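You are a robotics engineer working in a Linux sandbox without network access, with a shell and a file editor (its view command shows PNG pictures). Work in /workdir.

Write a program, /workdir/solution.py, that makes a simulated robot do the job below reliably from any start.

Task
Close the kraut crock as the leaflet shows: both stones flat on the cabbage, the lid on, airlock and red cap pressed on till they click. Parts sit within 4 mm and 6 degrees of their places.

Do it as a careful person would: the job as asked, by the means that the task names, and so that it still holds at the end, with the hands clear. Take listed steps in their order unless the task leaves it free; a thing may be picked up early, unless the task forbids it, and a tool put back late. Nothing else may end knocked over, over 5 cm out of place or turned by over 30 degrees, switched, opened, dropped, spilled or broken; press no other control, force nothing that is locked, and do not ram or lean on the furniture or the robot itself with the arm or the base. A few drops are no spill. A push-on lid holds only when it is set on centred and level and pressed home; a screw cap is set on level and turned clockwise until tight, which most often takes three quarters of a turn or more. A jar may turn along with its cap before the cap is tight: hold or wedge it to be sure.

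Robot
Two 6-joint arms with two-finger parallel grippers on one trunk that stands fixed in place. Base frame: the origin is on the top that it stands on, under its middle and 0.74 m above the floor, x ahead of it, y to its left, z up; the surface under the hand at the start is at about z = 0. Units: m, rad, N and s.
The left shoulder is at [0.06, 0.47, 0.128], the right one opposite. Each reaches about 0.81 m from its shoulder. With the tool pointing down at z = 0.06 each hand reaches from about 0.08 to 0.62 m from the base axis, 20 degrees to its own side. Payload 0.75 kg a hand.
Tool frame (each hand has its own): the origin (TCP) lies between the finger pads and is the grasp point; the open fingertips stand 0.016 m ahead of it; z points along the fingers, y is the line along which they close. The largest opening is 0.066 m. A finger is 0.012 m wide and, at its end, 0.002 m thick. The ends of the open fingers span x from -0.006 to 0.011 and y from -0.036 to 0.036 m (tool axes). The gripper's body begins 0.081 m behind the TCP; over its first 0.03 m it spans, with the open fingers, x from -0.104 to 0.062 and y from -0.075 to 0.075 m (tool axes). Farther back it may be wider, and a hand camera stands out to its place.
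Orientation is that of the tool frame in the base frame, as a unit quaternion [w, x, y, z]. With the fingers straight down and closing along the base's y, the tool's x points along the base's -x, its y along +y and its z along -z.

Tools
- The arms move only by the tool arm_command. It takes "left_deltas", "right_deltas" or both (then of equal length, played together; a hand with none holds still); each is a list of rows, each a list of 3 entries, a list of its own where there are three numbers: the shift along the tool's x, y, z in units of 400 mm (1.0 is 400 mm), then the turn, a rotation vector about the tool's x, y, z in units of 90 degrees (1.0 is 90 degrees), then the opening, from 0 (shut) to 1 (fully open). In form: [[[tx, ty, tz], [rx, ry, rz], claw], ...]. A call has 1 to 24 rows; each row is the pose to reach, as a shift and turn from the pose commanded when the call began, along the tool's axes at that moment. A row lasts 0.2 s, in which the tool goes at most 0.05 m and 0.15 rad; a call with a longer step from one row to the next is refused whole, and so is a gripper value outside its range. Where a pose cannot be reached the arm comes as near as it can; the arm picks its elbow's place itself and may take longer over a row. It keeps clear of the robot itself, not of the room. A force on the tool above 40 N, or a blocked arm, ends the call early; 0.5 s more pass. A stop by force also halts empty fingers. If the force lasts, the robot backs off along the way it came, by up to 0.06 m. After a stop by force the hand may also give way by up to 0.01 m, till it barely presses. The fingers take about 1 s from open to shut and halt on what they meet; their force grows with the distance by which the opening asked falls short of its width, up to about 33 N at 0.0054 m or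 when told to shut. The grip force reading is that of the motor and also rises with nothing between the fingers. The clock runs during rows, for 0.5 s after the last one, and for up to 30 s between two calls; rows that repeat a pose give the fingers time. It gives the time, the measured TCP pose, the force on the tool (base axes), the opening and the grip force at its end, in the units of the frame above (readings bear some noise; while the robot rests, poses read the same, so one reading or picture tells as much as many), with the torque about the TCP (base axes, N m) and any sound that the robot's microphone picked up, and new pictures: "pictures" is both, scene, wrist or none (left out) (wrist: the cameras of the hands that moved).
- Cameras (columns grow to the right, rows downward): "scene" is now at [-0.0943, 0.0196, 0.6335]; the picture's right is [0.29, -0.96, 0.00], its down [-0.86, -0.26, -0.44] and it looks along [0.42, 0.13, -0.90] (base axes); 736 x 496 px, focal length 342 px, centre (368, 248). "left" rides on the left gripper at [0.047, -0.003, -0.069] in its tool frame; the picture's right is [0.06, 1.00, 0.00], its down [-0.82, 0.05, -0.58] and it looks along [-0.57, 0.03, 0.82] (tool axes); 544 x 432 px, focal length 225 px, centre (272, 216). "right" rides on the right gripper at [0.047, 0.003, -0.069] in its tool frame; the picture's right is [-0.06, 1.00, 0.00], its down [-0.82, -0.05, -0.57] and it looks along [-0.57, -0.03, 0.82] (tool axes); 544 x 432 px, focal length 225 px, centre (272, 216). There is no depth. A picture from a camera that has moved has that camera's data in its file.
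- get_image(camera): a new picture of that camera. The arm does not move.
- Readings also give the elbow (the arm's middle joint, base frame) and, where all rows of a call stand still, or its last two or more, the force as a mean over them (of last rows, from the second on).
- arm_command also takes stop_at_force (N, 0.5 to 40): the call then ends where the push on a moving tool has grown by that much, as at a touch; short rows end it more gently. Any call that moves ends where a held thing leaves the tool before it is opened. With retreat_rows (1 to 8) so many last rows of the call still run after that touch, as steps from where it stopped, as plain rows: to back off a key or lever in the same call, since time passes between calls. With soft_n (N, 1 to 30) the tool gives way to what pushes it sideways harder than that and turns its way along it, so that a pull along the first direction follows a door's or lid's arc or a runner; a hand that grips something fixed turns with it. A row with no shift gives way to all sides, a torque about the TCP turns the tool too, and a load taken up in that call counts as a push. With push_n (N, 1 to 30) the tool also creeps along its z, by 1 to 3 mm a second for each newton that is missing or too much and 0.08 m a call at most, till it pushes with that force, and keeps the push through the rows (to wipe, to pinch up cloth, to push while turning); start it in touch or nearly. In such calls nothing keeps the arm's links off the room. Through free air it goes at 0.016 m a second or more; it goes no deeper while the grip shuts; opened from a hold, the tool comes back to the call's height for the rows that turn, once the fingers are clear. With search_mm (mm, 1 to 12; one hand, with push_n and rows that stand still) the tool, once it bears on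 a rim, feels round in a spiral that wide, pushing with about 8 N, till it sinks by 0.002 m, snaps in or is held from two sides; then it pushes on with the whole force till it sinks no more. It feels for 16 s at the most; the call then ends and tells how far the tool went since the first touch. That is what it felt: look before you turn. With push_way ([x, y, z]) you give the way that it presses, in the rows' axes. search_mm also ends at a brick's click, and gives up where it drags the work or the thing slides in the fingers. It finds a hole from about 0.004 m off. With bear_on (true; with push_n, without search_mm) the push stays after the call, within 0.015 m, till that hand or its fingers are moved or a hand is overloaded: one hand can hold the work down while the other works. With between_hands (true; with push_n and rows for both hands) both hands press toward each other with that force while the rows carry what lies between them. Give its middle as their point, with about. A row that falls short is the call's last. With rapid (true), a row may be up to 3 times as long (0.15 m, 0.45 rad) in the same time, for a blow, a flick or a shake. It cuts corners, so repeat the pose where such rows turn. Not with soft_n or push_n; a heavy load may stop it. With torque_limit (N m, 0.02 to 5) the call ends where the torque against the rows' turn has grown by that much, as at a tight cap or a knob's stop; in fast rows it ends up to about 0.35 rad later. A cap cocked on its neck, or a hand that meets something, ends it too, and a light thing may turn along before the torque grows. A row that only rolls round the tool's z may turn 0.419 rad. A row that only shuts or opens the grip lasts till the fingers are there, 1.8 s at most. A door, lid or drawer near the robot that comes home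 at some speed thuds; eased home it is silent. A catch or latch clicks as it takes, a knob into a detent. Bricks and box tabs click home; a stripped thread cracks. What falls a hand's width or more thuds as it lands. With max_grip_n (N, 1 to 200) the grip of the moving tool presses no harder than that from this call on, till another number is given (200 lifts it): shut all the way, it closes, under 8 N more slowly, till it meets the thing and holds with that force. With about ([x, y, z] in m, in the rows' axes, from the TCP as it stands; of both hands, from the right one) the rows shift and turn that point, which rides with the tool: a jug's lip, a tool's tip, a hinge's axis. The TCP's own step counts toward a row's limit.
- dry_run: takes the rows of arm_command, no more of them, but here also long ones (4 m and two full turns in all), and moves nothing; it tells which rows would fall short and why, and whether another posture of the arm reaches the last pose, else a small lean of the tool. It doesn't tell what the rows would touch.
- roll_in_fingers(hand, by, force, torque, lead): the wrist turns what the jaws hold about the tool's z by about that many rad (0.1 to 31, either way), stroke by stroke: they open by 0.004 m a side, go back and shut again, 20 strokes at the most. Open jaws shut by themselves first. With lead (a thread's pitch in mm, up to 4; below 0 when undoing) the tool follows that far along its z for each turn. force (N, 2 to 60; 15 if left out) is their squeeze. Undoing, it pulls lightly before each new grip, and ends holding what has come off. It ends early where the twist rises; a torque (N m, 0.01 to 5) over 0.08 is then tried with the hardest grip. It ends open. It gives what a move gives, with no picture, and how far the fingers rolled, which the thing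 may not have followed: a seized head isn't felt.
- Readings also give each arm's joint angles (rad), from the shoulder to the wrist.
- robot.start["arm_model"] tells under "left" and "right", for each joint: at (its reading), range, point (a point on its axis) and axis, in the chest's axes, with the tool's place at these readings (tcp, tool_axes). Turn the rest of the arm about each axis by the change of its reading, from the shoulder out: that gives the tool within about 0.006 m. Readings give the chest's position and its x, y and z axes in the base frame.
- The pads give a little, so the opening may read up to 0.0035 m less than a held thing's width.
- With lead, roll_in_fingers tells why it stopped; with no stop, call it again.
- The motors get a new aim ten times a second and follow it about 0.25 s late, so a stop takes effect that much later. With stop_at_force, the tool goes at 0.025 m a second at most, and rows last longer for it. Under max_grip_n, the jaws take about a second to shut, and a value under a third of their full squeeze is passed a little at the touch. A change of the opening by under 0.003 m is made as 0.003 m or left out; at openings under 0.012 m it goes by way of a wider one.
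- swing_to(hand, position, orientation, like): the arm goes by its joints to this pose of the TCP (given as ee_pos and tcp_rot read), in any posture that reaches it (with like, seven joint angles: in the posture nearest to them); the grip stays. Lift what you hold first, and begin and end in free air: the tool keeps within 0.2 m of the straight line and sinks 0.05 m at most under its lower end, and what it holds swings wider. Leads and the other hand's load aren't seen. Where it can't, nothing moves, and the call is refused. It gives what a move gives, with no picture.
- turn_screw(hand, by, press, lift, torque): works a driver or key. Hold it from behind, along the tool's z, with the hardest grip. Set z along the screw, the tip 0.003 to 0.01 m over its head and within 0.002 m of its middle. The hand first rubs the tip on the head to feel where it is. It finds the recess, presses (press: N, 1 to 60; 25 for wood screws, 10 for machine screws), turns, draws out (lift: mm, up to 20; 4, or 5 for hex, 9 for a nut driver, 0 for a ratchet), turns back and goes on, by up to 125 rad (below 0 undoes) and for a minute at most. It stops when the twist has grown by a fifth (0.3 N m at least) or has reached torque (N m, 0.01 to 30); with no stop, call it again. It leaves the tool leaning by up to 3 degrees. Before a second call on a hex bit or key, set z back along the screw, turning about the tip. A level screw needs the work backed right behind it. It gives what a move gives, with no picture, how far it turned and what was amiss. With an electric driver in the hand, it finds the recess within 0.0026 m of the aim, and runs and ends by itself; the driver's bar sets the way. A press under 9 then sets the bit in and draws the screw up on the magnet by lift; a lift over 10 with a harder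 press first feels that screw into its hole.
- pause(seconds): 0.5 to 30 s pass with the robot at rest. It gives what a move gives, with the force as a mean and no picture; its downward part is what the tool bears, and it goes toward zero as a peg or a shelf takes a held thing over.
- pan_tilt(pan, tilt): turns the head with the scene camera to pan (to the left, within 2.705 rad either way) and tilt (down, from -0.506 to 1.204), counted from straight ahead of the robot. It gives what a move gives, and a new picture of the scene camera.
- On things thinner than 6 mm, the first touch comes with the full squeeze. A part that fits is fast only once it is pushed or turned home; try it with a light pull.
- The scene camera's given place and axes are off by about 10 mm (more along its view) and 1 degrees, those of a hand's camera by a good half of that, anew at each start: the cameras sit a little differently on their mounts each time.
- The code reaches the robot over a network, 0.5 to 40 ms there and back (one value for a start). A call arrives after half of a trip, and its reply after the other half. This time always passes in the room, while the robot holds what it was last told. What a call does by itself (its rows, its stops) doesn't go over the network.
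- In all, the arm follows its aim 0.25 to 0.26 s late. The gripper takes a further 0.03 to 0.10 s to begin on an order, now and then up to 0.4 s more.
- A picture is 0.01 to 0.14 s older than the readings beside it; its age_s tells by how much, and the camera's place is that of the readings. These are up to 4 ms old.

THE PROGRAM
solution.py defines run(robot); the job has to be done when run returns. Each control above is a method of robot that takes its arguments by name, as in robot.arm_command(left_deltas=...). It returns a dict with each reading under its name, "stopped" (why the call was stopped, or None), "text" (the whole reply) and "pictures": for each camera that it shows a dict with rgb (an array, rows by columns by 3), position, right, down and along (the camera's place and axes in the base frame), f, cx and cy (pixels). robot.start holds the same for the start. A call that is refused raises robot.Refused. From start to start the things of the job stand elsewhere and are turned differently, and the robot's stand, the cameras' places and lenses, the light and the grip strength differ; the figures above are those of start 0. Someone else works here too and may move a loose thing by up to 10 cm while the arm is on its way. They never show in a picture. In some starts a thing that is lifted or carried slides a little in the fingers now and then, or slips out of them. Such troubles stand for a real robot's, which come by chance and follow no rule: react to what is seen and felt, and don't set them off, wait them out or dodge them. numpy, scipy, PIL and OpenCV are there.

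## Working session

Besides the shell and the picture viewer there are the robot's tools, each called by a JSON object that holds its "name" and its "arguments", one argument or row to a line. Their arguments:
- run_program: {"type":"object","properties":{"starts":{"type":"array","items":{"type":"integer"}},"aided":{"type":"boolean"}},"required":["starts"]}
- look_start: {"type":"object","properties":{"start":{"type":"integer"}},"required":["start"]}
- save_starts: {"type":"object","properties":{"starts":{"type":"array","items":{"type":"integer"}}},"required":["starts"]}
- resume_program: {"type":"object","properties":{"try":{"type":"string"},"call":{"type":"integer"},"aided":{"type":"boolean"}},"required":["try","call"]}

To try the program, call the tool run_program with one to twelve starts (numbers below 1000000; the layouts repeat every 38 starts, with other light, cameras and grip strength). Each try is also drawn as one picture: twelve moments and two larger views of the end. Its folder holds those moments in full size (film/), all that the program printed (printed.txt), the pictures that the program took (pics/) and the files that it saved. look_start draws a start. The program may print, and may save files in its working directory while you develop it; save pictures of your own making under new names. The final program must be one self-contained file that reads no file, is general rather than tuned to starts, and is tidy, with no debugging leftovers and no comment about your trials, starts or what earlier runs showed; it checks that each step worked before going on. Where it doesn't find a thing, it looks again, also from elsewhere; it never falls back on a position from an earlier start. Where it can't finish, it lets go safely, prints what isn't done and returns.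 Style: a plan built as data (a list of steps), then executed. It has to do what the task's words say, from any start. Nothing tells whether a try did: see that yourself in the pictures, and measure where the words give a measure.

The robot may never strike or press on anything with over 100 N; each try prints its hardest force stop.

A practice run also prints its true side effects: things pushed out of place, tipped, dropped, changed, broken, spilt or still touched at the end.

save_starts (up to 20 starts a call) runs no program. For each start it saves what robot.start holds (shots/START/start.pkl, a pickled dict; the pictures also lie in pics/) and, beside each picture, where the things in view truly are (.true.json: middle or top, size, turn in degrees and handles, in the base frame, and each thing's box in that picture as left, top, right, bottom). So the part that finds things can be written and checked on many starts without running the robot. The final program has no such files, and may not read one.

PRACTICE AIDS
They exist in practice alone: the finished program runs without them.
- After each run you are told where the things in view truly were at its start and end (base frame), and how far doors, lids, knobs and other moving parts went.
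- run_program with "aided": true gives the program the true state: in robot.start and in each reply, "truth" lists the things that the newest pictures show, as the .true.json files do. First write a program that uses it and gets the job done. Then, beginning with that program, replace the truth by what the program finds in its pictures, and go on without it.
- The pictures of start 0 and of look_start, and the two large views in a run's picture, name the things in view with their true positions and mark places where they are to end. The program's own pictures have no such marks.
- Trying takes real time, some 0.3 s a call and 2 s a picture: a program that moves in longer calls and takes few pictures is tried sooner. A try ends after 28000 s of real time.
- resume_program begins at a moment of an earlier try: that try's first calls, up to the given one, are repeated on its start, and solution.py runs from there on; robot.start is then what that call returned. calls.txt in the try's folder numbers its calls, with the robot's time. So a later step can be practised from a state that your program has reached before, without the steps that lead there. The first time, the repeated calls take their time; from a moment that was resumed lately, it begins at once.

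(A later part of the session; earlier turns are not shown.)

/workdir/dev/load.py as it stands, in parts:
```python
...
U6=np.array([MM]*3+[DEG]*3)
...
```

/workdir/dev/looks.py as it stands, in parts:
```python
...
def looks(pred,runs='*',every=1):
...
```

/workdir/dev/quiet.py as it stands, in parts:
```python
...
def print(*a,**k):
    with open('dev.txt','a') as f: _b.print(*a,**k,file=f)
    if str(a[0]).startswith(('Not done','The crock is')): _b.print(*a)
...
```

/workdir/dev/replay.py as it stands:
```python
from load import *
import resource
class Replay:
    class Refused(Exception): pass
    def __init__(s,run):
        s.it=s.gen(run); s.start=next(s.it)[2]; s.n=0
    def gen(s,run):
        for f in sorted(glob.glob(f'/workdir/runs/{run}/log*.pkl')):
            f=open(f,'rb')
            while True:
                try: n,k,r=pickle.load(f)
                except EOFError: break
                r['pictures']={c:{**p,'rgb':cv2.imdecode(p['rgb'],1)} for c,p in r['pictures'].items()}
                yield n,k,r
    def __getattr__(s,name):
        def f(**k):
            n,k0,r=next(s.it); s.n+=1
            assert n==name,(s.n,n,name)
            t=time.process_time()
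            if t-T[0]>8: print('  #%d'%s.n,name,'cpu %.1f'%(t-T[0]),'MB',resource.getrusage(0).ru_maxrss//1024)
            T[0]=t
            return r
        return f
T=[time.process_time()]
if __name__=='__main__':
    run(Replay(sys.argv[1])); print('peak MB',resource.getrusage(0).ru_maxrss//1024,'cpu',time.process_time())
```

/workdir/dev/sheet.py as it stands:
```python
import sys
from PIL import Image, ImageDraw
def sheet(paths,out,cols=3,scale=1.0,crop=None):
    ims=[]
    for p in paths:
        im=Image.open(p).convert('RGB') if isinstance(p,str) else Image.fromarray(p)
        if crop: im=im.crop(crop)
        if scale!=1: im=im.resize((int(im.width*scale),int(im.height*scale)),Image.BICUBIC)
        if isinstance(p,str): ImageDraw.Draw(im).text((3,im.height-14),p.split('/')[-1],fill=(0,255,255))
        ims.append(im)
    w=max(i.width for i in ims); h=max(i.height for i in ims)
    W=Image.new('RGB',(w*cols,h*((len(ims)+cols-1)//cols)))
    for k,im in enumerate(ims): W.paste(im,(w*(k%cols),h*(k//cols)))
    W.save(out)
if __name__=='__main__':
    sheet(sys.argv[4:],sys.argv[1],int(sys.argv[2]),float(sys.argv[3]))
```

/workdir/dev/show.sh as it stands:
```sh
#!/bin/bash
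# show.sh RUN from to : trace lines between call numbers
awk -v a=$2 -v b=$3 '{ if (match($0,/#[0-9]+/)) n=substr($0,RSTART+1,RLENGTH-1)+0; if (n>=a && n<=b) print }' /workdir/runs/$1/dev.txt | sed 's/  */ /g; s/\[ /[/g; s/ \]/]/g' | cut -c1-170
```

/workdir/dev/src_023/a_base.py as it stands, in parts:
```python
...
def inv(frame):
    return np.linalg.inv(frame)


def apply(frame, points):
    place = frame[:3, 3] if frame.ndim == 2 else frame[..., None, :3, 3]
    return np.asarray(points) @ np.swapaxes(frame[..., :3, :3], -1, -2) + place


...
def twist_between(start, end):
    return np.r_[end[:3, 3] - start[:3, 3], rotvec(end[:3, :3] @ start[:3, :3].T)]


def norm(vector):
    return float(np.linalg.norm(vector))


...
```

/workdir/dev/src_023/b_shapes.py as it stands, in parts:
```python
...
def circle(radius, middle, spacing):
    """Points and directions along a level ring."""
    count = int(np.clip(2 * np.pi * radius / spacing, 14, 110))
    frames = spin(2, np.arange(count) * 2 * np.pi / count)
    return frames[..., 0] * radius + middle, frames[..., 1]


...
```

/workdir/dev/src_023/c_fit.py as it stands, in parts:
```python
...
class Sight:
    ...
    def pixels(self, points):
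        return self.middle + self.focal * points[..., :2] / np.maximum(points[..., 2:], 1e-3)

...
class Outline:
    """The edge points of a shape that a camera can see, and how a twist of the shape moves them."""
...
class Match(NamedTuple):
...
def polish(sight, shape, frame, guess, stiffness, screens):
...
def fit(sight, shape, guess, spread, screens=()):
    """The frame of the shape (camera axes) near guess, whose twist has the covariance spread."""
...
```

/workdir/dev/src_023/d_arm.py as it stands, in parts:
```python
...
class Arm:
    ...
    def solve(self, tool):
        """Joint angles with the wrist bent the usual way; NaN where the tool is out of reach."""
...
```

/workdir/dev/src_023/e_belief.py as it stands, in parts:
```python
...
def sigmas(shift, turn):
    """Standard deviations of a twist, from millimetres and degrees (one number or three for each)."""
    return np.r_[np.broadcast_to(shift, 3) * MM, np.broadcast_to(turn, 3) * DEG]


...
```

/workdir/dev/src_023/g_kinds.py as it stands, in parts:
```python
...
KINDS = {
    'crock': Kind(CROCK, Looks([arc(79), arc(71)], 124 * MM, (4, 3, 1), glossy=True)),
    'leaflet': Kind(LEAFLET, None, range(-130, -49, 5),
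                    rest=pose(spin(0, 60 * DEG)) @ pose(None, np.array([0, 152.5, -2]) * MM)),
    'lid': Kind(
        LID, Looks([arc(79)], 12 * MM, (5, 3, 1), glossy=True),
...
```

```bash
cd /workdir/dev; cat t45.py; cat looks.py; python t45.py 024_start3004 crock 95 98 101 107
```

```text
# replay RUN up to given calls; draw the guess (cyan) and the match (blue) of NAME; save the state
from replay import *
import copy
run_,name,idx=sys.argv[1],sys.argv[2],list(map(int,sys.argv[3:])); ims=[]; keep=[]
r=Replay(run_); mn=World.match_near
def g(w,si,n,sc):
    m=mn(w,si,n,sc)
    if n==name and r.n in idx:
        G=w.belief.where(n,si.camera); keep.append((si,n,sc,G,w.belief.spread(n,si.camera),m)); col=[]
        for F in(G,m.frame):
            im=si.rgb.copy()
            for u,v in Outline(si,KINDS[n].shape,F,sc).pixels: cv2.circle(im,(int(round(u)),int(round(v))),1,(0,80,255),-1)
            col.append(im)
        ims.append(np.vstack(col))
        if r.n==idx[-1]:
            cv2.imwrite('/tmp/s.png',np.hstack(ims)[...,::-1]); pickle.dump(keep,open('/tmp/keep.pkl','wb')); sys.exit()
    return m
World.match_near=g
run(r)
from load import *
def looks(pred,runs='*',every=1):
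    for f in sorted(glob.glob(f'/workdir/dev/rec/{runs}.pkl')):
        d=f.split('/')[-1][:-4]; LK=[l for l in pickle.load(open(f,'rb'))[0] if pred(l)][::every]
        if not LK: continue
        L=[]
        for g in sorted(glob.glob(f'/workdir/runs/{d}/log[0-9]*.pkl')):
            g=open(g,'rb')
            while True:
                try: L.append(pickle.load(g)[2])
                except EOFError: break
        for l in LK:
            p=dict(L[l['no']]['pictures'][l['hand'] or 'scene']); p['rgb']=cv2.imdecode(p['rgb'],1); si=Sight(p,l['hand'])
            si.hidden=np.unpackbits(l['hidden'])[:si.hidden.size].reshape(si.hidden.shape)>0
            l['truth']=L[l['no']].get('truth'); l['run']=d; l['match']=Match(*l['match'])
            yield l,si,[(KINDS[n].shape,F) for n,F in l['others'].items()]
def bundle(obs,make,par,sched=(3,2.5,2,1.5,1.5),fixed=()):
    free=[k for k in par if k not in fixed]; nf=len(free); par=dict(par)
    for reach in sched:
        sh=make(par); sh2=[make({**par,k:par[k]+.002}) for k in free]; H=np.eye(nf)/3**2; g=np.zeros(nf); keep=[]; Q=[]
        for ob in obs:
            si,fr,sc=ob; o=Outline(si,sh,fr,sc); eye=inv(fr)[:3,3]; sp=5*max(fr[2,3],.07)/si.focal
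            A=apply(fr,sh.edges(eye,sp)[0]); idx=[int(np.argmin(np.abs(A-p).sum(1))) for p in o.points]
            Js=np.zeros((len(idx),nf))
            for j,s2 in enumerate(sh2):
                B=apply(fr,s2.edges(eye,sp)[0])
                if len(B)==len(A): Js[:,j]=((si.pixels(B[idx])-o.pixels)*o.normals).sum(1)/.002
            Js[abs(Js)>20]=0
            off,cl=si.nearest_edges(o.pixels,o.normals,reach); w=cl/(1+(off/(reach/1.5))**2)**2/.35**2; Q.append(np.mean(np.sqrt(cl)*np.exp(-(off/.9)**2)))
            Jp=o.jacobian; Hp=np.linalg.inv(Jp.T@(Jp*w[:,None])+np.diag([1e6]*3+[1e4]*3)); C=Js.T@(Jp*w[:,None])
            H+=Js.T@(Js*w[:,None])-C@Hp@C.T; gp=Jp.T@(w*off); g+=Js.T@(w*off)-C@Hp@gp; keep.append((Hp,C,gp))
        d=np.linalg.solve(H,g)
        for j,k in enumerate(free): par[k]+=d[j]
        for ob,(Hp,C,gp) in zip(obs,keep): ob[1]=nudged(ob[1],Hp@(gp-C.T@d))
        sd=np.sqrt(np.diag(np.linalg.inv(H)))
        print(' '.join(f'{k}={par[k]:.2f}({sd[j]:.2f})' for j,k in enumerate(free)),'q',np.round(np.percentile(Q,[0,25,50,100]),2),flush=True)
    return par
lid: the lid is not seen where it should be
```

```bash
cd /workdir/dev; cat > t51.py <<'EOF'
from load import *
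K=pickle.load(open('/tmp/keep.pkl','rb')); ims=[]
for si,n,sc,G,S,m in K:
    c=si.pixels(apply(G,[[0,0,.06]]))[0].astype(int); r=70; z=3; col=[]
    print(np.sqrt(np.diag(S))/U6, twist_between(G,m.frame)/U6, m.quality)
    near=fit(si,KINDS[n].shape,G,S,sc); print('  near',twist_between(G,near.frame)/U6,near.quality)
    p=polish(si,KINDS[n].shape,G,G,np.linalg.inv(S+np.diag(sigmas(.1,.05)**2)),sc); print('  polish',twist_between(G,p.frame)/U6,p.quality)
    for F in (G,m.frame):
        im=cv2.resize(si.rgb[c[1]-r:c[1]+r,c[0]-r+10:c[0]+r-10],None,fx=z,fy=z,interpolation=cv2.INTER_CUBIC)
        for u,v in Outline(si,KINDS[n].shape,F,sc).pixels: cv2.circle(im,(int(round((u-c[0]+r-10+.5)*z)),int(round((v-c[1]+r+.5)*z))),1,(0,255,255),-1)
        col.append(im)
    ims.append(np.vstack(col))
cv2.imwrite('/tmp/s.png',np.hstack(ims)[...,::-1])
EOF
cat load.py; python t51.py
```

```text
import glob,pickle,time,sys
for _f in sorted(glob.glob('/workdir/dev/'+__import__('os').environ.get('SRC','src')+'/*.py')): exec(compile(open(_f).read(),_f,'exec'))
from sheet import sheet
np.set_printoptions(linewidth=200,suppress=True,precision=3)
U6=np.array([MM]*3+[DEG]*3)
def qR(q): return Rotation.from_quat([q[1],q[2],q[3],q[0]]).as_matrix()
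def told_tool(r,h): return pose(qR(r[h+'_tcp_rot']),r[h+'_ee_pos'])
def draw(sight,items,c=None,half=None,size=500):
    M=np.array([[1.,0,0],[0,1,0]]); im=sight.rgb.copy()
    if c is not None:
        s=size/(2*half); M=np.array([[s,0,size/2-s*c[0]],[0,s,size/2-s*c[1]]]); im=cv2.warpAffine(im,M,(size,size),flags=cv2.INTER_CUBIC)
    for k,(sh,fr) in enumerate(items):
        o=Outline(sight,sh,fr,[x for j,x in enumerate(items) if j!=k])
        for u,v in o.pixels@M[:,:2].T+M[:,2]: cv2.circle(im,(int(round(u)),int(round(v))),1,(0,255,255) if k%2==0 else (0,80,255),-1)
    return im
def camspread(frame,st,sr):
    G=np.eye(6); p=frame[:3,3]; G[:3,3:]=np.array([[0,p[2],-p[1]],[-p[2],0,p[0]],[p[1],-p[0],0]])
    return G@np.diag([st**2]*3+[sr**2]*3)@G.T
def mount_of(r,h):
    si=Sight(r['pictures'][h],h,True); g=inv(si.told)@told_tool(r,h)
    return fit(si,Fingers(r[h+'_opening']),g,camspread(g,5*MM,.45*DEG)).frame
def hand_sight(r,h,tool):
    si=Sight(r['pictures'][h]); si.hidden=Fingers(r[h+'_opening']).shadow(si,tool); return si
def true_frame(t):
    c=np.array(t['centre']); y=t['yaw']*DEG; n=t['name']
    if n=='weight stone':
        R=rot(EZ*(y+np.pi/2+STONE_FLIP)); return pose(R,c-R@[0,.035,0]-EZ*.017)
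    if n=='airlock':
        a=-heading(y); R=np.array([np.cross(EZ,a),EZ,a]).T; return pose(R,c-a*.038)
    return pose(rot(EZ*y) if n in('drilled block','kraut crock leaflet') else None,[c[0],c[1],t['foot_top_z'][0]])
STONE_FLIP=-np.pi/2
def shape_bundle(obs,make,par,sched=(2.5,2,1.5,1.5,1.5),fixed=()):
    """obs: list of [sight,frame]"""
    free=[k for k in par if k not in fixed]; nf=len(free); par=dict(par)
    for reach in sched:
        sh=make(par); sh2=[make({**par,k:par[k]+.002}) for k in free]; H=np.eye(nf)/1.5**2; g=np.zeros(nf); keep=[]; Q=[]
        for ob in obs:
            si,fr=ob; o=Outline(si,sh,fr,[]); eye=inv(fr)[:3,3]; sp=5*max(fr[2,3],.07)/si.focal
            A=apply(fr,sh.edges(eye,sp)[0]); idx=[int(np.argmin(np.abs(A-p).sum(1))) for p in o.points]
            Js=np.zeros((len(idx),nf))
            for j,s2 in enumerate(sh2):
                B=apply(fr,s2.edges(eye,sp)[0])
                if len(B)==len(A): Js[:,j]=((si.pixels(B[idx])-o.pixels)*o.normals).sum(1)/.002
            Js[abs(Js)>20]=0
            off,cl=si.nearest_edges(o.pixels,o.normals,reach); w=cl/(1+(off/(reach/1.5))**2)**2/.35**2; Q.append(np.mean(np.sqrt(cl)*np.exp(-(off/.9)**2)))
            Jp=o.jacobian; Hp=np.linalg.inv(Jp.T@(Jp*w[:,None])+np.diag([1e4]*3+[1e3]*3)); C=Js.T@(Jp*w[:,None])
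            H+=Js.T@(Js*w[:,None])-C@Hp@C.T; gp=Jp.T@(w*off); g+=Js.T@(w*off)-C@Hp@gp; keep.append((Hp,C,gp))
        d=np.linalg.solve(H,g)
        for j,k in enumerate(free): par[k]+=d[j]
        for ob,(Hp,C,gp) in zip(obs,keep): ob[1]=nudged(ob[1],Hp@(gp-C.T@d))
    sd=np.sqrt(np.diag(np.linalg.inv(H)))
    print(' '.join(f'{k}={par[k]:.2f}({sd[j]:.2f})' for j,k in enumerate(free)),'q',np.round(np.percentile(Q,[0,25,50,100]),2))
    return par
def readlog(run):
    L=[]
    for f in sorted(glob.glob(f'/workdir/runs/{run}/log[0-9]*.pkl')):
        f=open(f,'rb')
        while True:
            try: L.append(pickle.load(f))
            except EOFError: break
    for n,k,r in L:
        for p in r['pictures'].values(): p['rgb']=cv2.imdecode(p['rgb'],1)
    return L
import json
def shot(s):
    T=json.load(open(f'/workdir/shots/{s}/pics/000_scene.true.json')); T=T if isinstance(T,list) else T.get('things',T)
    return pickle.load(open(f'/workdir/shots/{s}/start.pkl','rb')),T
[0.408 0.383 0.859 0.114 0.162 0.206] [-0.247  0.765  2.603 -0.099 -0.211  0.133] 0.7595665945921917
  near [ 0.13   0.147  0.34   0.058 -0.05   0.014] 0.7400629258312712
  polish [ 0.127  0.143  0.352  0.059 -0.05   0.014] 0.7394962610110425
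[0.361 0.352 0.827 0.11  0.16  0.203] [-0.191 -5.175 -1.17   0.793 -0.226  0.141] 0.6698136087775136
  near [ 0.106 -0.192  0.289 -0.02  -0.025 -0.002] 0.5745466847409407
  polish [ 0.104 -0.17   0.305 -0.013 -0.026 -0.001] 0.5760561460909962
[0.746 0.829 0.919 0.108 0.158 0.202] [ 0.187 -0.387 -3.948  0.464 -0.021  0.016] 0.6755078556929051
  near [ 0.171  0.814 -0.716  0.022  0.005  0.001] 0.6573983681865221
  polish [ 0.128  0.81  -0.683  0.024  0.008 -0.   ] 0.6575882879167425
[0.435 0.486 0.789 0.103 0.156 0.201] [-0.559 -1.064 -0.082  2.312 -0.265  0.171] 0.6624726801341881
  near [ 0.081  0.174 -0.606 -0.05   0.007  0.001] 0.6172152790015711
  polish [ 0.069  0.171 -0.608 -0.05   0.006  0.001] 0.6174175398607223
```

View /tmp/s.png

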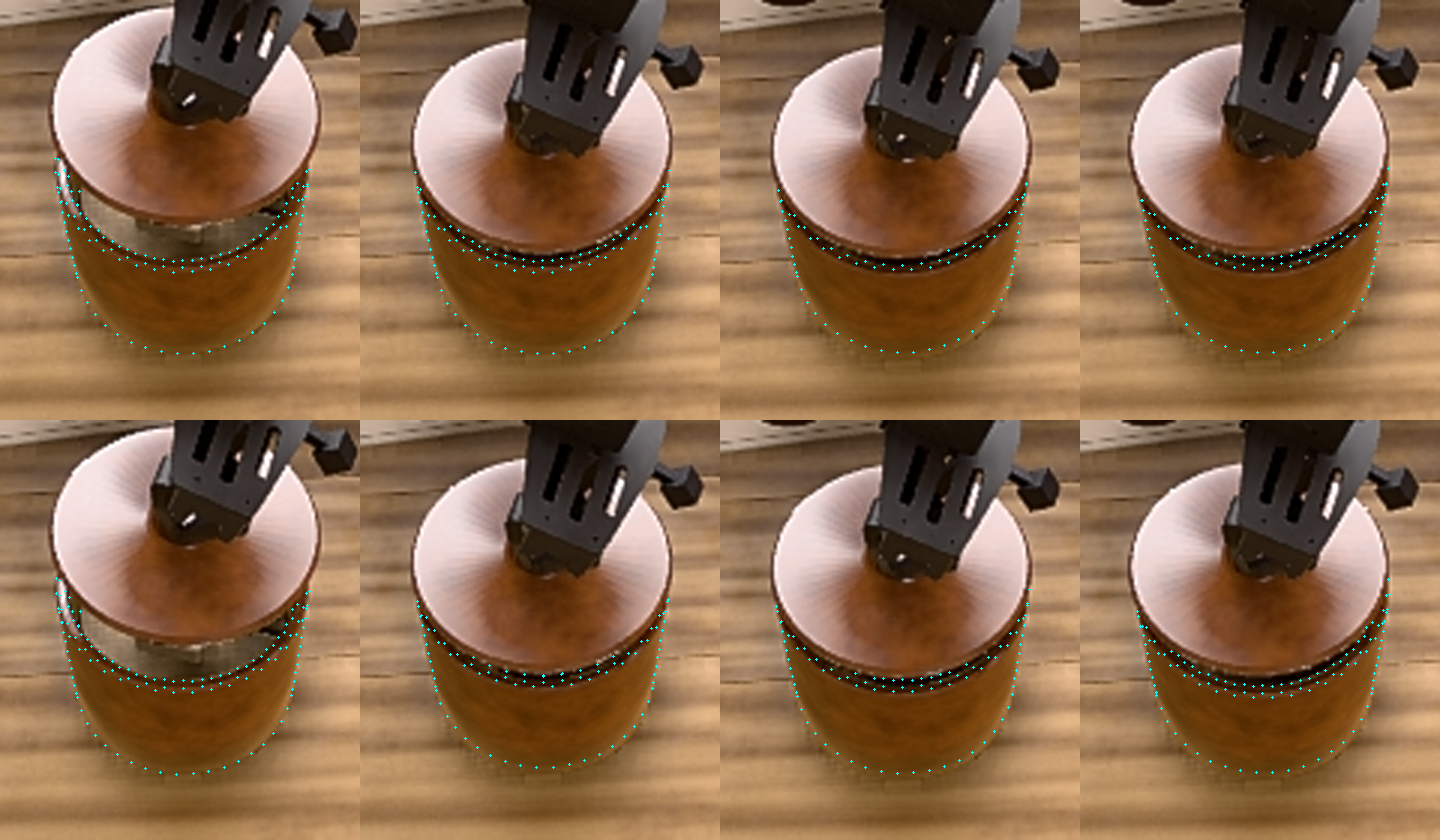

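```bash
cd /workdir/runs; python - <<'EOF'
import re,glob,collections
import numpy as np
for f in sorted(glob.glob('02[024]_*/dev.txt')):
    last={}; crock=set()
    for l in open(f):
        m=re.match(r'\s+see #(\d+) (\w) (.+?) (True|False|None) q([\d.]+) sh([\d.]+) sur \[\s*(\d+)\s+(\d+)\] (\[.*?\]) true (\[.*?\]) t(\d+) err (\[.*?\])',l)
        if not m: continue
        n=m[3]; v=lambda s:np.array(s.strip('[]').split(),float)
        if n=='crock': crock.add(m[10])
        if m[4]=='True' and int(m[7])>22 and n in last and n not in('leaflet','block'):
            de=v(m[12])-last[n][1]
            if np.linalg.norm(de)>1.5: print(f[:13],m[1],m[2],n,'q',m[5],'sh',m[6],'sur',m[7],m[8],'err',last[n][1],'->',v(m[12]))
        last[n]=(v(m[10]),v(m[12]))
    if len(crock)>1: print('   crock moved',f[:13],crock)
EOF
```

```text
020_start17/d 45 l stone 2 q 0.27 sh 0.47 sur 25 3 err [-2.8 -1.9  0. ] -> [-5.  -1.7  4.8]
020_start17/d 49 l stone 2 q 0.45 sh 0.60 sur 250 5 err [-5.  -1.7  4.8] -> [-3.3 -3.5  0.5]
020_start17/d 59 l stone 1 q 0.51 sh 0.45 sur 66 12 err [-1.7 -4.4  0. ] -> [-2.2 -6.3 -1.5]
020_start22/d 19 l stone 1 q 0.37 sh 0.71 sur 93 1 err [ 0.3 -2.5 -0.5] -> [ 1.7 -1.1  1.4]
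020_start22/d 98 r lid q 0.00 sh 0.00 sur 62 1 err [-0.2 -0.5  0.2] -> [-0.4  0.3 -1.1]
020_start24/d 74 l stone 1 q 0.65 sh 0.62 sur 30 9 err [ 3.1 -3.9  0. ] -> [ 2.1 -4.8  1.3]
020_start27/d 54 l stone 2 q 0.39 sh 0.55 sur 71 1 err [-3.3 -2.7  0.2] -> [-6.2 -3.   0.7]
020_start27/d 128 r airlock q 0.24 sh 0.74 sur 108 2 err [-2.6  2.2 -0.7] -> [-1.6  0.4  1.1]
020_start27/d 163 r cap q 0.27 sh 0.56 sur 111 2 err [-1.7  0.7  0.4] -> [-2.7  0.  -0.6]
020_start29/d 76 l stone 1 q 0.74 sh 0.45 sur 55 9 err [1.4 1.6 0. ] -> [3.3 3.2 1.9]
020_start29/d 101 r lid q 0.23 sh 0.60 sur 287 7 err [-4.4  1.6 -0.8] -> [-6.1  1.5  0.2]
020_start29/d 186 r cap q 0.40 sh 0.55 sur 36 1 err [-1.8  2.9 -3. ] -> [-1.7  1.1 -1.5]
020_start30/d 38 l stone 2 q 0.33 sh 0.94 sur 203 24 err [ 2.2 -2.4  0. ] -> [ 11.1 -13.4   0. ]
020_start32/d 26 l stone 1 q 0.34 sh 0.65 sur 31 0 err [-2.3  0.5  0.7] -> [ 0.3 -2.1  0.5]
020_start32/d 57 l stone 1 q 0.63 sh 0.43 sur 64 8 err [ 0.4 -1.9  0. ] -> [-0.3 -5.3 -0.9]
020_start32/d 59 l stone 1 q 0.67 sh 0.29 sur 24 5 err [-0.3 -5.3 -0.9] -> [ 0.4 -2.5  0.2]
020_start33/d 32 l stone 1 q 0.39 sh 0.48 sur 265 6 err [-6.5 -3.   0.7] -> [-7.2 -2.9 -1.3]
020_start33/d 66 l stone 1 q 0.63 sh 0.41 sur 43 6 err [-7.6 -2.4  0. ] -> [-5.4 -2.9  1.9]
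020_start35/d 172 r lid q 0.75 sh 0.25 sur 59 2 err [-1.9 -2.8 -0.5] -> [-0.4 -2.  -0.5]
022_start1010 19 l stone 1 q 0.69 sh 0.43 sur 32 1 err [-3.  -4.   0.3] -> [-7.1 -6.9  0.3]
022_start1010 146 l airlock q 0.75 sh 0.70 sur 79 1 err [ 2.2  2.3 -0.7] -> [ 0.8 -0.3 -1.5]
022_start1019 9 r stone 1 q 0.81 sh 0.84 sur 108 5 err [-3.7  2.8  0. ] -> [ 10.8 -16.1   0. ]
022_start2000 78 r lid q 0.92 sh 0.63 sur 63 1 err [ 2.5  0.8 -0.7] -> [ 2.7 -1.7 -1.9]
   crock moved 022_start2000 {'[251   7  63]', '[250   5  63]'}
022_start2002 19 l stone 1 q 0.77 sh 0.51 sur 33 22 err [5.2 1.7 1.3] -> [6.9 1.4 1.7]
022_start2002 25 l stone 1 q 0.71 sh 0.53 sur 23 3 err [ 7.2 -0.4  1.3] -> [ 8.  -1.7  0.4]
022_start2002 53 l stone 2 q 0.76 sh 0.48 sur 58 1 err [ 5.5  0.9 -0.6] -> [3.5 1.4 0.9]
022_start2002 147 r cap q 0.89 sh 0.56 sur 27 0 err [ 0.8  2.9 -0.8] -> [3.5 2.9 0.5]
022_start2003 18 l stone 1 q 0.71 sh 0.47 sur 61 1 err [-2.4 -0.7  0.2] -> [-1.4 -1.4 -0.7]
022_start2004 67 l stone 2 q 0.79 sh 0.30 sur 89 1 err [ 1.6 -1.5  0.7] -> [ 0.6 -5.4  0.1]
022_start2004 67 l stone 1 q 0.82 sh 0.31 sur 94 14 err [ 2.1 -1.2  0. ] -> [-1.2  1.8  2.2]
   crock moved 022_start2004 {'[303 -90  63]', '[304 -93  63]', '[303 -91  63]'}
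022_start2006 240 r airlock q 0.84 sh 0.39 sur 52 0 err [-2.7 -3.  -0.9] -> [-1.6 -1.4  0.2]
022_start2008 24 l stone 1 q 0.74 sh 0.37 sur 29 0 err [ 2.3 -0.9  0.8] -> [ 4.  -3.3  0.8]
022_start2008 161 r cap q 0.81 sh 0.61 sur 29 1 err [-1.  -3.6  0.3] -> [-3.3 -1.4 -0.4]
024_start3004 50 l stone 2 q 0.68 sh 0.49 sur 71 1 err [ 2.2 -0.1  0.3] -> [ 0.6 -0.3 -0.2]
024_start3004 56 l stone 1 q 0.75 sh 0.49 sur 37 6 err [1.1 0.1 0. ] -> [ 2.4 -0.7 -0.7]
024_start3004 98 s crock q 0.67 sh 0.37 sur 27 3 err [-3.8 -0.8 -0.5] -> [ 1.5 -0.5 -0.5]
024_start3011 50 l stone 2 q 0.72 sh 0.48 sur 67 1 err [4.3 4.  0. ] -> [8.4 6.4 1.5]
024_start3011 56 l stone 1 q 0.73 sh 0.41 sur 40 5 err [8.5 7.1 0. ] -> [10.7  6.9 -0.9]
024_start3012 76 l stone 1 q 0.85 sh 0.38 sur 47 6 err [-2.2 -1.8  0. ] -> [-2.7 -3.9 -1.1]
024_start3013 20 l stone 1 q 0.85 sh 0.49 sur 117 2 err [7.1 2.4 0.5] -> [6.8 0.4 1.1]
024_start3013 50 l stone 2 q 0.79 sh 0.45 sur 46 1 err [10.4 -0.1 -0.4] -> [ 8.1 -0.1  0.4]
024_start3013 111 l airlock q 0.79 sh 0.72 sur 228 4 err [ 7.2  3.7 -1.2] -> [8.4 2.  0.4]
```

```bash
cd /workdir/runs; python - <<'EOF'
import re,glob,collections
import numpy as np
D=collections.defaultdict(list)
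for f in sorted(glob.glob('019_*/dev.txt')+glob.glob('02[024]_*/dev.txt')):
    prev=None
    for l in open(f):
        if l.startswith('ATTEMPT'): part=l.split('#')[0][8:].strip()
        m=re.match(r'\s+press #(\d+) (\d+) miss (\[.*?\])',l)
        if m:
            if m[2]=='3' and prev=='1': D[part].append(float(m[3].strip('[]').split()[2]))
            prev=m[2]
for k,v in D.items(): print(k,np.sort(v))
EOF
```

```text
stone 1 [-0.2 -0.2 -0.1 -0.1 -0.   0.  -0.   0.1  0.2  0.2  0.2  0.2  0.2  0.3
  0.3  0.4  0.4  0.5  0.5  0.5  0.5  0.6  0.7  0.7  0.7  0.7  0.8  0.8
  0.8  0.8  0.9  0.9  0.9  0.9  1.   1.   1.   1.1  1.1  1.5  1.6]
stone 2 [-1.  -0.8 -0.7 -0.6 -0.6 -0.5 -0.4 -0.4 -0.3 -0.3 -0.3 -0.3 -0.1 -0.1
 -0.  -0.  -0.   0.1  0.1  0.1  0.1  0.1  0.2  0.2  0.3  0.3  0.3  0.3
  0.3  0.4  0.4  0.6  0.6  0.7  0.7  0.8  0.9  1.   1.2  1.4  1.4  2.8]
lid [-1.6 -1.2 -0.9 -0.6 -0.6 -0.4 -0.4 -0.3 -0.2 -0.1 -0.1 -0.1 -0.1 -0.1
 -0.1  0.   0.1  0.1  0.2  0.3  0.3  0.4  0.4  0.5  0.5  0.6  0.7  0.8
  0.8  0.9  0.9  1.   1.1  1.2  1.3  1.4  1.5  1.6  2.1  4.1  5.   6.3
  6.7]
airlock [-4.7 -2.1 -1.7 -1.6 -1.3 -1.2 -0.8 -0.6 -0.5 -0.4 -0.3 -0.2]
```

```bash
cd /workdir/dev; python -c "
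import json;T=json.load(open('/workdir/shots/0/pics/000_scene.true.json'));print(json.dumps(T)[:2500])"
```

```text
{"time_s": 0.0, "things": [{"name": "kraut crock", "centre": [0.352, 0.06, 0.063], "size": [0.158, 0.158, 0.125], "yaw": 107.0, "tilt": 0, "foot_top_z": [0.0, 0.125], "box": [367, 128, 449, 224]}, {"name": "weight stone", "centre": [0.283, 0.25, 0.017], "size": [0.136, 0.066, 0.034], "yaw": -168.0, "tilt": 0, "foot_top_z": [0.0, 0.034], "box": [293, 169, 328, 223]}, {"name": "weight stone", "centre": [0.26, 0.419, 0.017], "size": [0.136, 0.066, 0.034], "yaw": -109.0, "tilt": 0, "foot_top_z": [0.0, 0.034], "box": [206, 170, 259, 212]}, {"name": "crock lid", "centre": [0.272, -0.157, 0.02], "size": [0.158, 0.158, 0.039], "yaw": -69.0, "tilt": 0, "foot_top_z": [0.0, 0.039], "box": [456, 214, 533, 284]}, {"name": "airlock", "centre": [0.107, -0.252, 0.016], "size": [0.032, 0.032, 0.076], "yaw": -172.0, "tilt": 90, "foot_top_z": [0.0, 0.032], "box": [525, 314, 546, 359]}, {"name": "airlock cap", "centre": [0.026, -0.097, 0.007], "size": [0.039, 0.039, 0.014], "yaw": 143.0, "tilt": 0, "foot_top_z": [0.0, 0.014], "box": [431, 345, 454, 368]}, {"name": "kraut crock leaflet", "centre": [0.58, 0.198, 0.133], "size": [0.42, 0.193, 0.265], "yaw": -84.0, "tilt": 0, "foot_top_z": [0.0, 0.265], "box": [281, 0, 486, 152]}, {"name": "drilled block", "centre": [0.255, -0.31, 0.014], "size": [0.07, 0.06, 0.028], "yaw": -85.0, "tilt": 0, "foot_top_z": [0.0, 0.028], "box": [549, 255, 594, 293]}]}
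```

```bash
cd /workdir/dev; ./show.sh 024_start3011 44 64 | grep -v "leaflet\|block\|airlock\| cap "
```

```text
 see #44 l stone 2 True q0.79 sh0.67 sur [1 1] [0.1 0.4 -0.2 -0.2 0.1 0.3] true [195 341 17] t0 err [4.2 4. 0.]
 grip #45 0.0 -> 13.6 33.2
 move #46 l [211.4 343.8 74.1] miss [-0.1 1.2 -0.1 0.6 0. 0.2] F [-0.5 0.1 -4.7] o13.6
 see #47 l stone 2 True q0.78 sh0.48 sur [1 1] [-1.4 -0.5 0.2 -0.4 -0.8 -0.2] true [212 342 57] t0 err [4.3 4. 0.]
 choose stone 2 left tool z [0.01, 0.35, -0.94] 
 travel #49 l [280.3 -77.6 196.2] [1.19, 0.64, 0.75, 0.03, 1.42, 0.08] miss [6. -5. 29. -7. -13. 5.]
 see #50 l stone 2 True q0.72 sh0.48 sur [67 1] [0.3 -3.7 2.2 0.2 0.4 0.] true [268 -87 173] t0 err [8.4 6.4 1.5]
 see #50 l crock True q0.83 sh0.35 sur [0 0] [-0.2 -0. -0. -0. 0. 0.] true [292 -72 63] t0 err [7.9 6.6 -0.5]
 see #50 l stone 1 True q0.94 sh0.25 sur [1 1] [-0.2 0.3 -1.1 -0.2 0. 0.2] true [323 -55 89] t0 err [8.2 6.5 0.]
 move #51 l [279.1 -76.9 170.7] miss [1.2 -0.5 -0.3 -0.2 -0.2 0.] F [3.9 -7.7 -1.4] o13.6
 see #52 l stone 2 True q0.74 sh0.46 sur [0 0] [-0. -0.2 0.2 -0. -0.3 -0.3] true [268 -87 148] t0 err [8.5 6.7 0.7]
 see #52 l crock True q0.87 sh0.37 sur [0 0] [-0.1 0.1 0. 0.1 -0. -0.1] true [292 -72 63] t0 err [8. 6.7 -0.5]
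 see #52 l stone 1 True q0.87 sh0.38 sur [7 7] [1.4 -0.8 1.1 -1.1 -0.5 0.8] true [323 -55 89] t0 err [8.8 6.9 0.]
 move #53 l [275. -79. 131.8] miss [-0.8 -0.7 1.9 -0.3 -0. 0.2] F [-0.2 -1.3 -1.2] o13.6
 see #54 l stone 2 True q0.73 sh0.48 sur [1 1] [0. -0.4 0.2 -0.5 -0.5 0.1] true [261 -89 111] t0 err [9.1 6.6 0.7]
 see #54 l crock True q0.86 sh0.26 sur [1 1] [-0. 0.5 0.2 0.1 0. 0.1] true [292 -72 63] t0 err [8. 6.8 -0.5]
 see #54 l stone 1 True q0.81 sh0.39 sur [10 10] [0.2 -0.5 0.3 -0.7 0.4 1.1] true [323 -55 89] t0 err [8.5 7.1 0.]
 move #55 l [274. -79.9 116.] miss [-0. -0.7 0.8 0.1 0.3 0.2] F [0. -0.9 -0.7] o13.6
 see #56 l stone 2 True q0.76 sh0.45 sur [2 2] [0.1 0.4 -0.2 0.1 0.6 0.6] true [261 -90 94] t1 err [8.8 6.9 0.7]
 see #56 l crock True q0.72 sh0.21 sur [1 1] [-0.1 0.1 -0.4 0.3 -0.1 -0.2] true [292 -72 63] t0 err [7.9 6.8 -0.5]
 see #56 l stone 1 True q0.73 sh0.41 sur [40 5] [2.2 -0.4 2.8 0.3 1.4 0.5] true [323 -55 89] t0 err [10.7 6.9 -0.9]
 move #57 l [277. -80.3 116.] miss [-1.6 0. -3.2 0.2 0. -0.2] F [0.3 -5.1 -1.1] o13.6
 see #58 l stone 2 True q0.89 sh0.37 sur [6 6] [0.1 -0.8 0.3 -0.1 -1. -1.3] true [263 -90 90] t1 err [8.3 7.4 1.]
 see #58 l crock True q0.78 sh0.21 sur [12 12] [-2.3 -2.1 -1.2 0.3 -0.2 -0.3] true [292 -72 63] t0 err [7.5 7.2 -0.5]
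 see #58 l stone 1 True q0.83 sh0.41 sur [21 21] [0.5 -1.6 0.5 -0.8 -0.8 0.8] true [323 -55 89] t0 err [10.3 7.1 -1.]
 move #59 l [274.8 -80.2 115.9] miss [1.4 0.3 -2.5 -0.1 -0.2 -0.] F [-0.1 0.2 -3.1] o13.6
 see #60 l stone 2 True q0.76 sh0.47 sur [1 1] [0.1 -0.4 0.2 -0.1 -0.4 -0.5] true [264 -89 90] t1 err [8.6 7.2 1.5]
 see #60 l crock True q0.74 sh0.21 sur [5 5] [-0. 1. -0.1 0.1 -0.1 -0.1] true [292 -72 63] t0 err [7.8 6.7 -0.5]
 see #60 l stone 1 True q0.75 sh0.40 sur [10 10] [0.1 0.8 -0.3 0.1 0.8 -0.6] true [323 -55 89] t0 err [10.1 7.1 -0.9]
 move #61 l [274.7 -80.9 115.9] miss [-0.9 1.2 0.2 0.1 0. -0.2] F [-2.8 6.3 -3.1] o13.6
 see #62 l stone 2 True q0.79 sh0.42 sur [0 0] [-0. 0.2 -0. 0. 0.2 0.3] true [262 -89 93] t2 err [8.1 7.4 1.1]
 see #62 l crock True q0.78 sh0.21 sur [2 2] [0.2 0.2 -0.7 0.2 -0.1 -0.1] true [292 -72 63] t0 err [7.7 6.7 -0.5]
 see #62 l stone 1 True q0.80 sh0.45 sur [2 2] [0.3 0.1 0.5 0. 0.1 0.2] true [323 -55 89] t0 err [10.2 6.8 -1.]
 move #63 l [274.8 -80.9 111.] miss [-0.9 0. 2. 0. -0.2 -0.1] F [0. -1.2 -1.7] o13.6
 press #64 1 miss [-0.8 -0.3 1. -0.1 0. -0.1] F [-1.5 1.6 2.1] o13.6
```

View /workdir/start0/pics/000_scene.png

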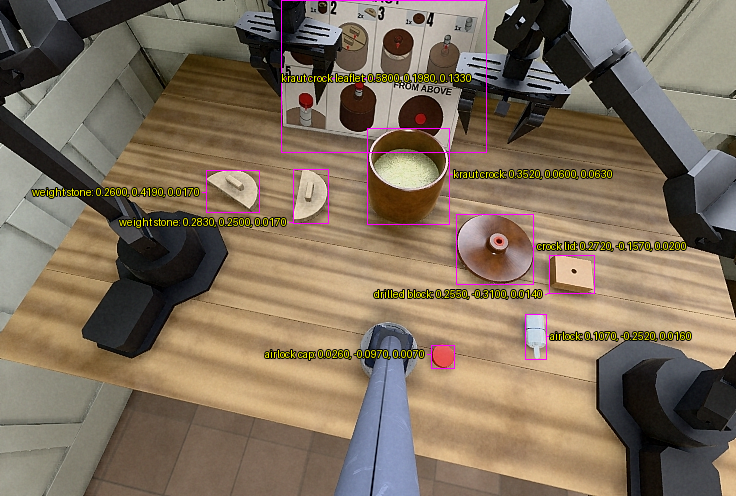

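```bash
cd /workdir/dev; cat rec.py; ls rec | head -40; nproc; free -m
```

```text
from replay import *
from multiprocessing import Pool
cv2.setNumThreads(1)
def one(d):
    r=Replay(d); looks=[]; ops=[]; depth=[0]; cen=[None]
    def wrap(name):
        f=getattr(Belief,name)
        def g(b,*a,**k):
            if not depth[0]: ops.append((r.n,name,tuple(tuple(x) if isinstance(x,Match) else x for x in a),{n:t.copy() for n,t in b.told.items() if 'link' in n or n=='scene camera'},len(looks)-1))
            depth[0]+=1
            try: return f(b,*a,**k)
            finally: depth[0]-=1
        setattr(Belief,name,g)
    for n in('put','loosen','fade','attach','learn'): wrap(n)
    mn=World.match_near; last=[None]
    def pic(rig,c): last[0]=r.get_image(camera=c); return last[0]['pictures'][c]
    Rig.picture=pic
    def g(w,si,n,sc):
        m=mn(w,si,n,sc); b=w.belief; h=[h for h in w.rig.hands if h.name==si.hand]
        o=Outline(si,KINDS[n].shape,m.frame,sc)
        looks.append(dict(no=r.n,name=n,hand=si.hand,parent=b.parent[n],guess=b.where(n,si.camera),spread=b.spread(n,si.camera),match=tuple(m),
            others={k:b.where(k,si.camera) for k in KINDS if k!=n and w.knows(k)},hidden=np.packbits(si.hidden),view=b.where(None,si.camera),
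            tool=b.where(si.hand,si.camera) if h else None,centroid=o.points.mean(0) if len(o.points) else None,size=norm(o.points.std(0)) if len(o.points) else 0,focal=si.focal,truth=(last[0] or {}).get('truth')))
        return m
    World.match_near=g
    try: run(r)
    except Exception as e: print(d,repr(e))
    pickle.dump((looks,ops),open(f'rec/{d}.pkl','wb'))
if __name__=='__main__':
    Pool(2,maxtasksperchild=1).map(one,[d.split('/')[-1] for p in sys.argv[1:] for d in sorted(glob.glob(f'/workdir/runs/{p}_*'))],1)
020_start17.pkl
020_start18.pkl
020_start22.pkl
020_start23.pkl
020_start24.pkl
020_start26.pkl
020_start27.pkl
020_start29.pkl
020_start30.pkl
020_start32.pkl
020_start33.pkl
020_start35.pkl
022_start1010.pkl
022_start1019.pkl
022_start2000.pkl
022_start2001.pkl
022_start2002.pkl
022_start2003.pkl
022_start2004.pkl
022_start2005.pkl
022_start2006.pkl
022_start2007.pkl
022_start2008.pkl
022_start2009.pkl
2
               total        used        free      shared  buff/cache   available
Mem:            3984         376        3145          13         701        3608
Swap:              0           0           0
```

```bash
cd /workdir/dev; (SRC=src_023 timeout 560 python rec.py 024 | tail -5); cat > t52.py <<'EOF'
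# jumps: far fit vs near fit, and whether the thing truly moved
from looks import *
TRUE={'crock':'kraut crock','lid':'crock lid','airlock':'airlock','cap':'airlock cap','stone 1':'weight stone','stone 2':'weight stone'}
def sur(l):
    m=Match(*l['match'])
    if m.information is None: return 0
    t=twist_between(l['guess'],m.frame); return t@np.linalg.solve(np.eye(6)+m.information@(l['spread']+m.bias),m.information@t)
for l,si,sc in looks(lambda l:l['name'] in TRUE and sur(l)>22 and l['match'][2]>.6,runs='02[24]*'):
    near=fit(si,KINDS[l['name']].shape,l['guess'],l['spread'],sc); m=l['match']
    print(l['run'][4:],l['no'],(l['hand'] or 's')[0],l['name'],'in',l['parent'],'sh%.2f q%.2f near%.2f d%.2f'%(m.share,m.quality,near.quality,m.quality-near.quality),'sur',int(sur(l)),(twist_between(l['guess'],m.frame)/U6).round(1),flush=True)
EOF
```

```text
cap: the right arm fell short
024_start3004 AssertionError((296, 'get_image', 'swing_to'))
stone 1: the stone 1 is not seen where it should be
The crock is closed.
The crock is closed.
```

```bash
cd /workdir/dev; python t52.py | sed 's/  */ /g' | sort -k4,7 | cut -c1-130
```

```text
start1010 146 l airlock in left sh0.70 q0.75 near0.30 d0.45 sur 79 [-0.2 -3.6 2.6 -1.3 0. -0.4]
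start3013 111 l airlock in left sh0.72 q0.79 near0.29 d0.50 sur 227 [ 0.1 -5. 6.5 -2.6 -0.1 -0.1]
start3012 197 r cap in None sh0.94 q0.87 near0.76 d0.12 sur 22 [-0. 0.1 0.9 -2.9 0.2 0.1]
start3004 287 r cap in None sh1.00 q0.96 near0.80 d0.16 sur 22 [-1. -0.2 2.1 -2.7 -2.6 -1.2]
start2002 147 r cap in right sh0.56 q0.89 near0.73 d0.16 sur 27 [ 0.2 0. -0.4 -4.9 0.3 0.6]
start2003 174 r cap in right sh0.66 q0.88 near0.59 d0.29 sur 82 [-0.2 -3.6 2.1 2.5 -0.1 -0.1]
start2006 218 r cap in right sh0.69 q0.89 near0.84 d0.05 sur 33 [ 0.3 2.4 1.4 -16.7 1.6 0.6]
start3004 98 s crock in None sh0.37 q0.67 near0.57 d0.10 sur 26 [-0.2 -5.2 -1.2 0.8 -0.2 0.1]
start2001 120 s lid in left sh0.42 q0.68 near0.62 d0.06 sur 22 [ 1.2 1.3 -3.5 3.9 -1.4 1. ]
start2000 78 r lid in right sh0.63 q0.92 near0.32 d0.60 sur 63 [-0.4 -3.4 1.8 0.6 -0.3 -0.4]
start1019 9 r stone 1 in None sh0.84 q0.81 near0.43 d0.39 sur 107 [ 4.6 7.1 8.9 0.5 0.7 -0.4]
start2002 7 l stone 1 in None sh1.00 q0.91 near0.88 d0.03 sur 28 [-2.9 -3.7 -7.2 0.6 0.8 -1.5]
start2004 67 l stone 1 in crock sh0.31 q0.82 near0.77 d0.05 sur 94 [-3.8 1.8 -5. -0.9 -1.4 -0.9]
start2004 69 l stone 1 in crock sh0.29 q0.81 near0.69 d0.13 sur 49 [-3.1 0.5 -3.8 0.1 -0.2 -0.3]
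start2004 71 l stone 1 in crock sh0.29 q0.76 near0.79 d-0.04 sur 47 [-3.4 0.5 -3.2 0.2 -0.3 -0.2]
start2004 73 l stone 1 in crock sh0.29 q0.81 near0.53 d0.29 sur 66 [-3.7 0.2 -4.4 -0.4 -0.9 0.1]
start3004 56 l stone 1 in crock sh0.49 q0.75 near0.65 d0.11 sur 36 [ 2. -1. 1.8 -0.9 0.2 1.7]
start3011 56 l stone 1 in crock sh0.41 q0.73 near0.63 d0.10 sur 39 [ 2.2 -0.4 2.8 0.3 1.4 0.5]
start3012 76 l stone 1 in crock sh0.38 q0.85 near0.57 d0.27 sur 46 [-2.3 -1.1 2.4 -0.6 -0.5 -1.1]
start3013 56 l stone 1 in crock sh0.43 q0.84 near0.67 d0.17 sur 22 [-1.1 -0.9 1.7 -0.2 -1. -0.8]
start1010 19 l stone 1 in left sh0.43 q0.69 near0.69 d0.00 sur 32 [ 0. -2. 2.1 0.7 -0.4 0.2]
start2001 48 l stone 1 in left sh0.43 q0.67 near0.64 d0.03 sur 29 [ 0.5 0.1 2.3 0.2 1.9 -0.2]
start2003 18 l stone 1 in left sh0.47 q0.71 near0.51 d0.21 sur 60 [ 0.1 -3.6 2.1 -0.3 -0.2 0.5]
start2008 24 l stone 1 in left sh0.37 q0.74 near0.79 d-0.04 sur 29 [-0.1 1.4 1.8 1.2 0.7 0.1]
start3013 20 l stone 1 in left sh0.49 q0.85 near0.47 d0.38 sur 117 [ 0.1 -2.7 5.7 0.6 0.3 -0.7]
start1010 58 l stone 2 in left sh0.40 q0.72 near0.55 d0.18 sur 60 [ 0.3 -2.7 2.4 0.7 1.1 0.4]
start2002 53 l stone 2 in left sh0.48 q0.76 near0.43 d0.32 sur 57 [ 0.3 -3.3 3.1 -0.1 0.2 -0. ]
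start2004 67 l stone 2 in left sh0.30 q0.79 near0.81 d-0.01 sur 89 [-0.3 2.6 4. -0.3 0.1 1.6]
start3004 50 l stone 2 in left sh0.49 q0.68 near0.32 d0.36 sur 71 [ 0.2 -3.4 3.4 0.2 0.5 0.2]
start3011 50 l stone 2 in left sh0.48 q0.72 near0.46 d0.26 sur 67 [ 0.3 -3.7 2.2 0.2 0.4 0. ]
start3012 72 l stone 2 in left sh0.46 q0.75 near0.70 d0.05 sur 41 [-0.1 2.1 1.3 -1.6 -0.3 -1.6]
start3013 50 l stone 2 in left sh0.45 q0.79 near0.69 d0.10 sur 46 [ 0.2 -2.1 3.1 -0.4 0.5 -0. ]
```

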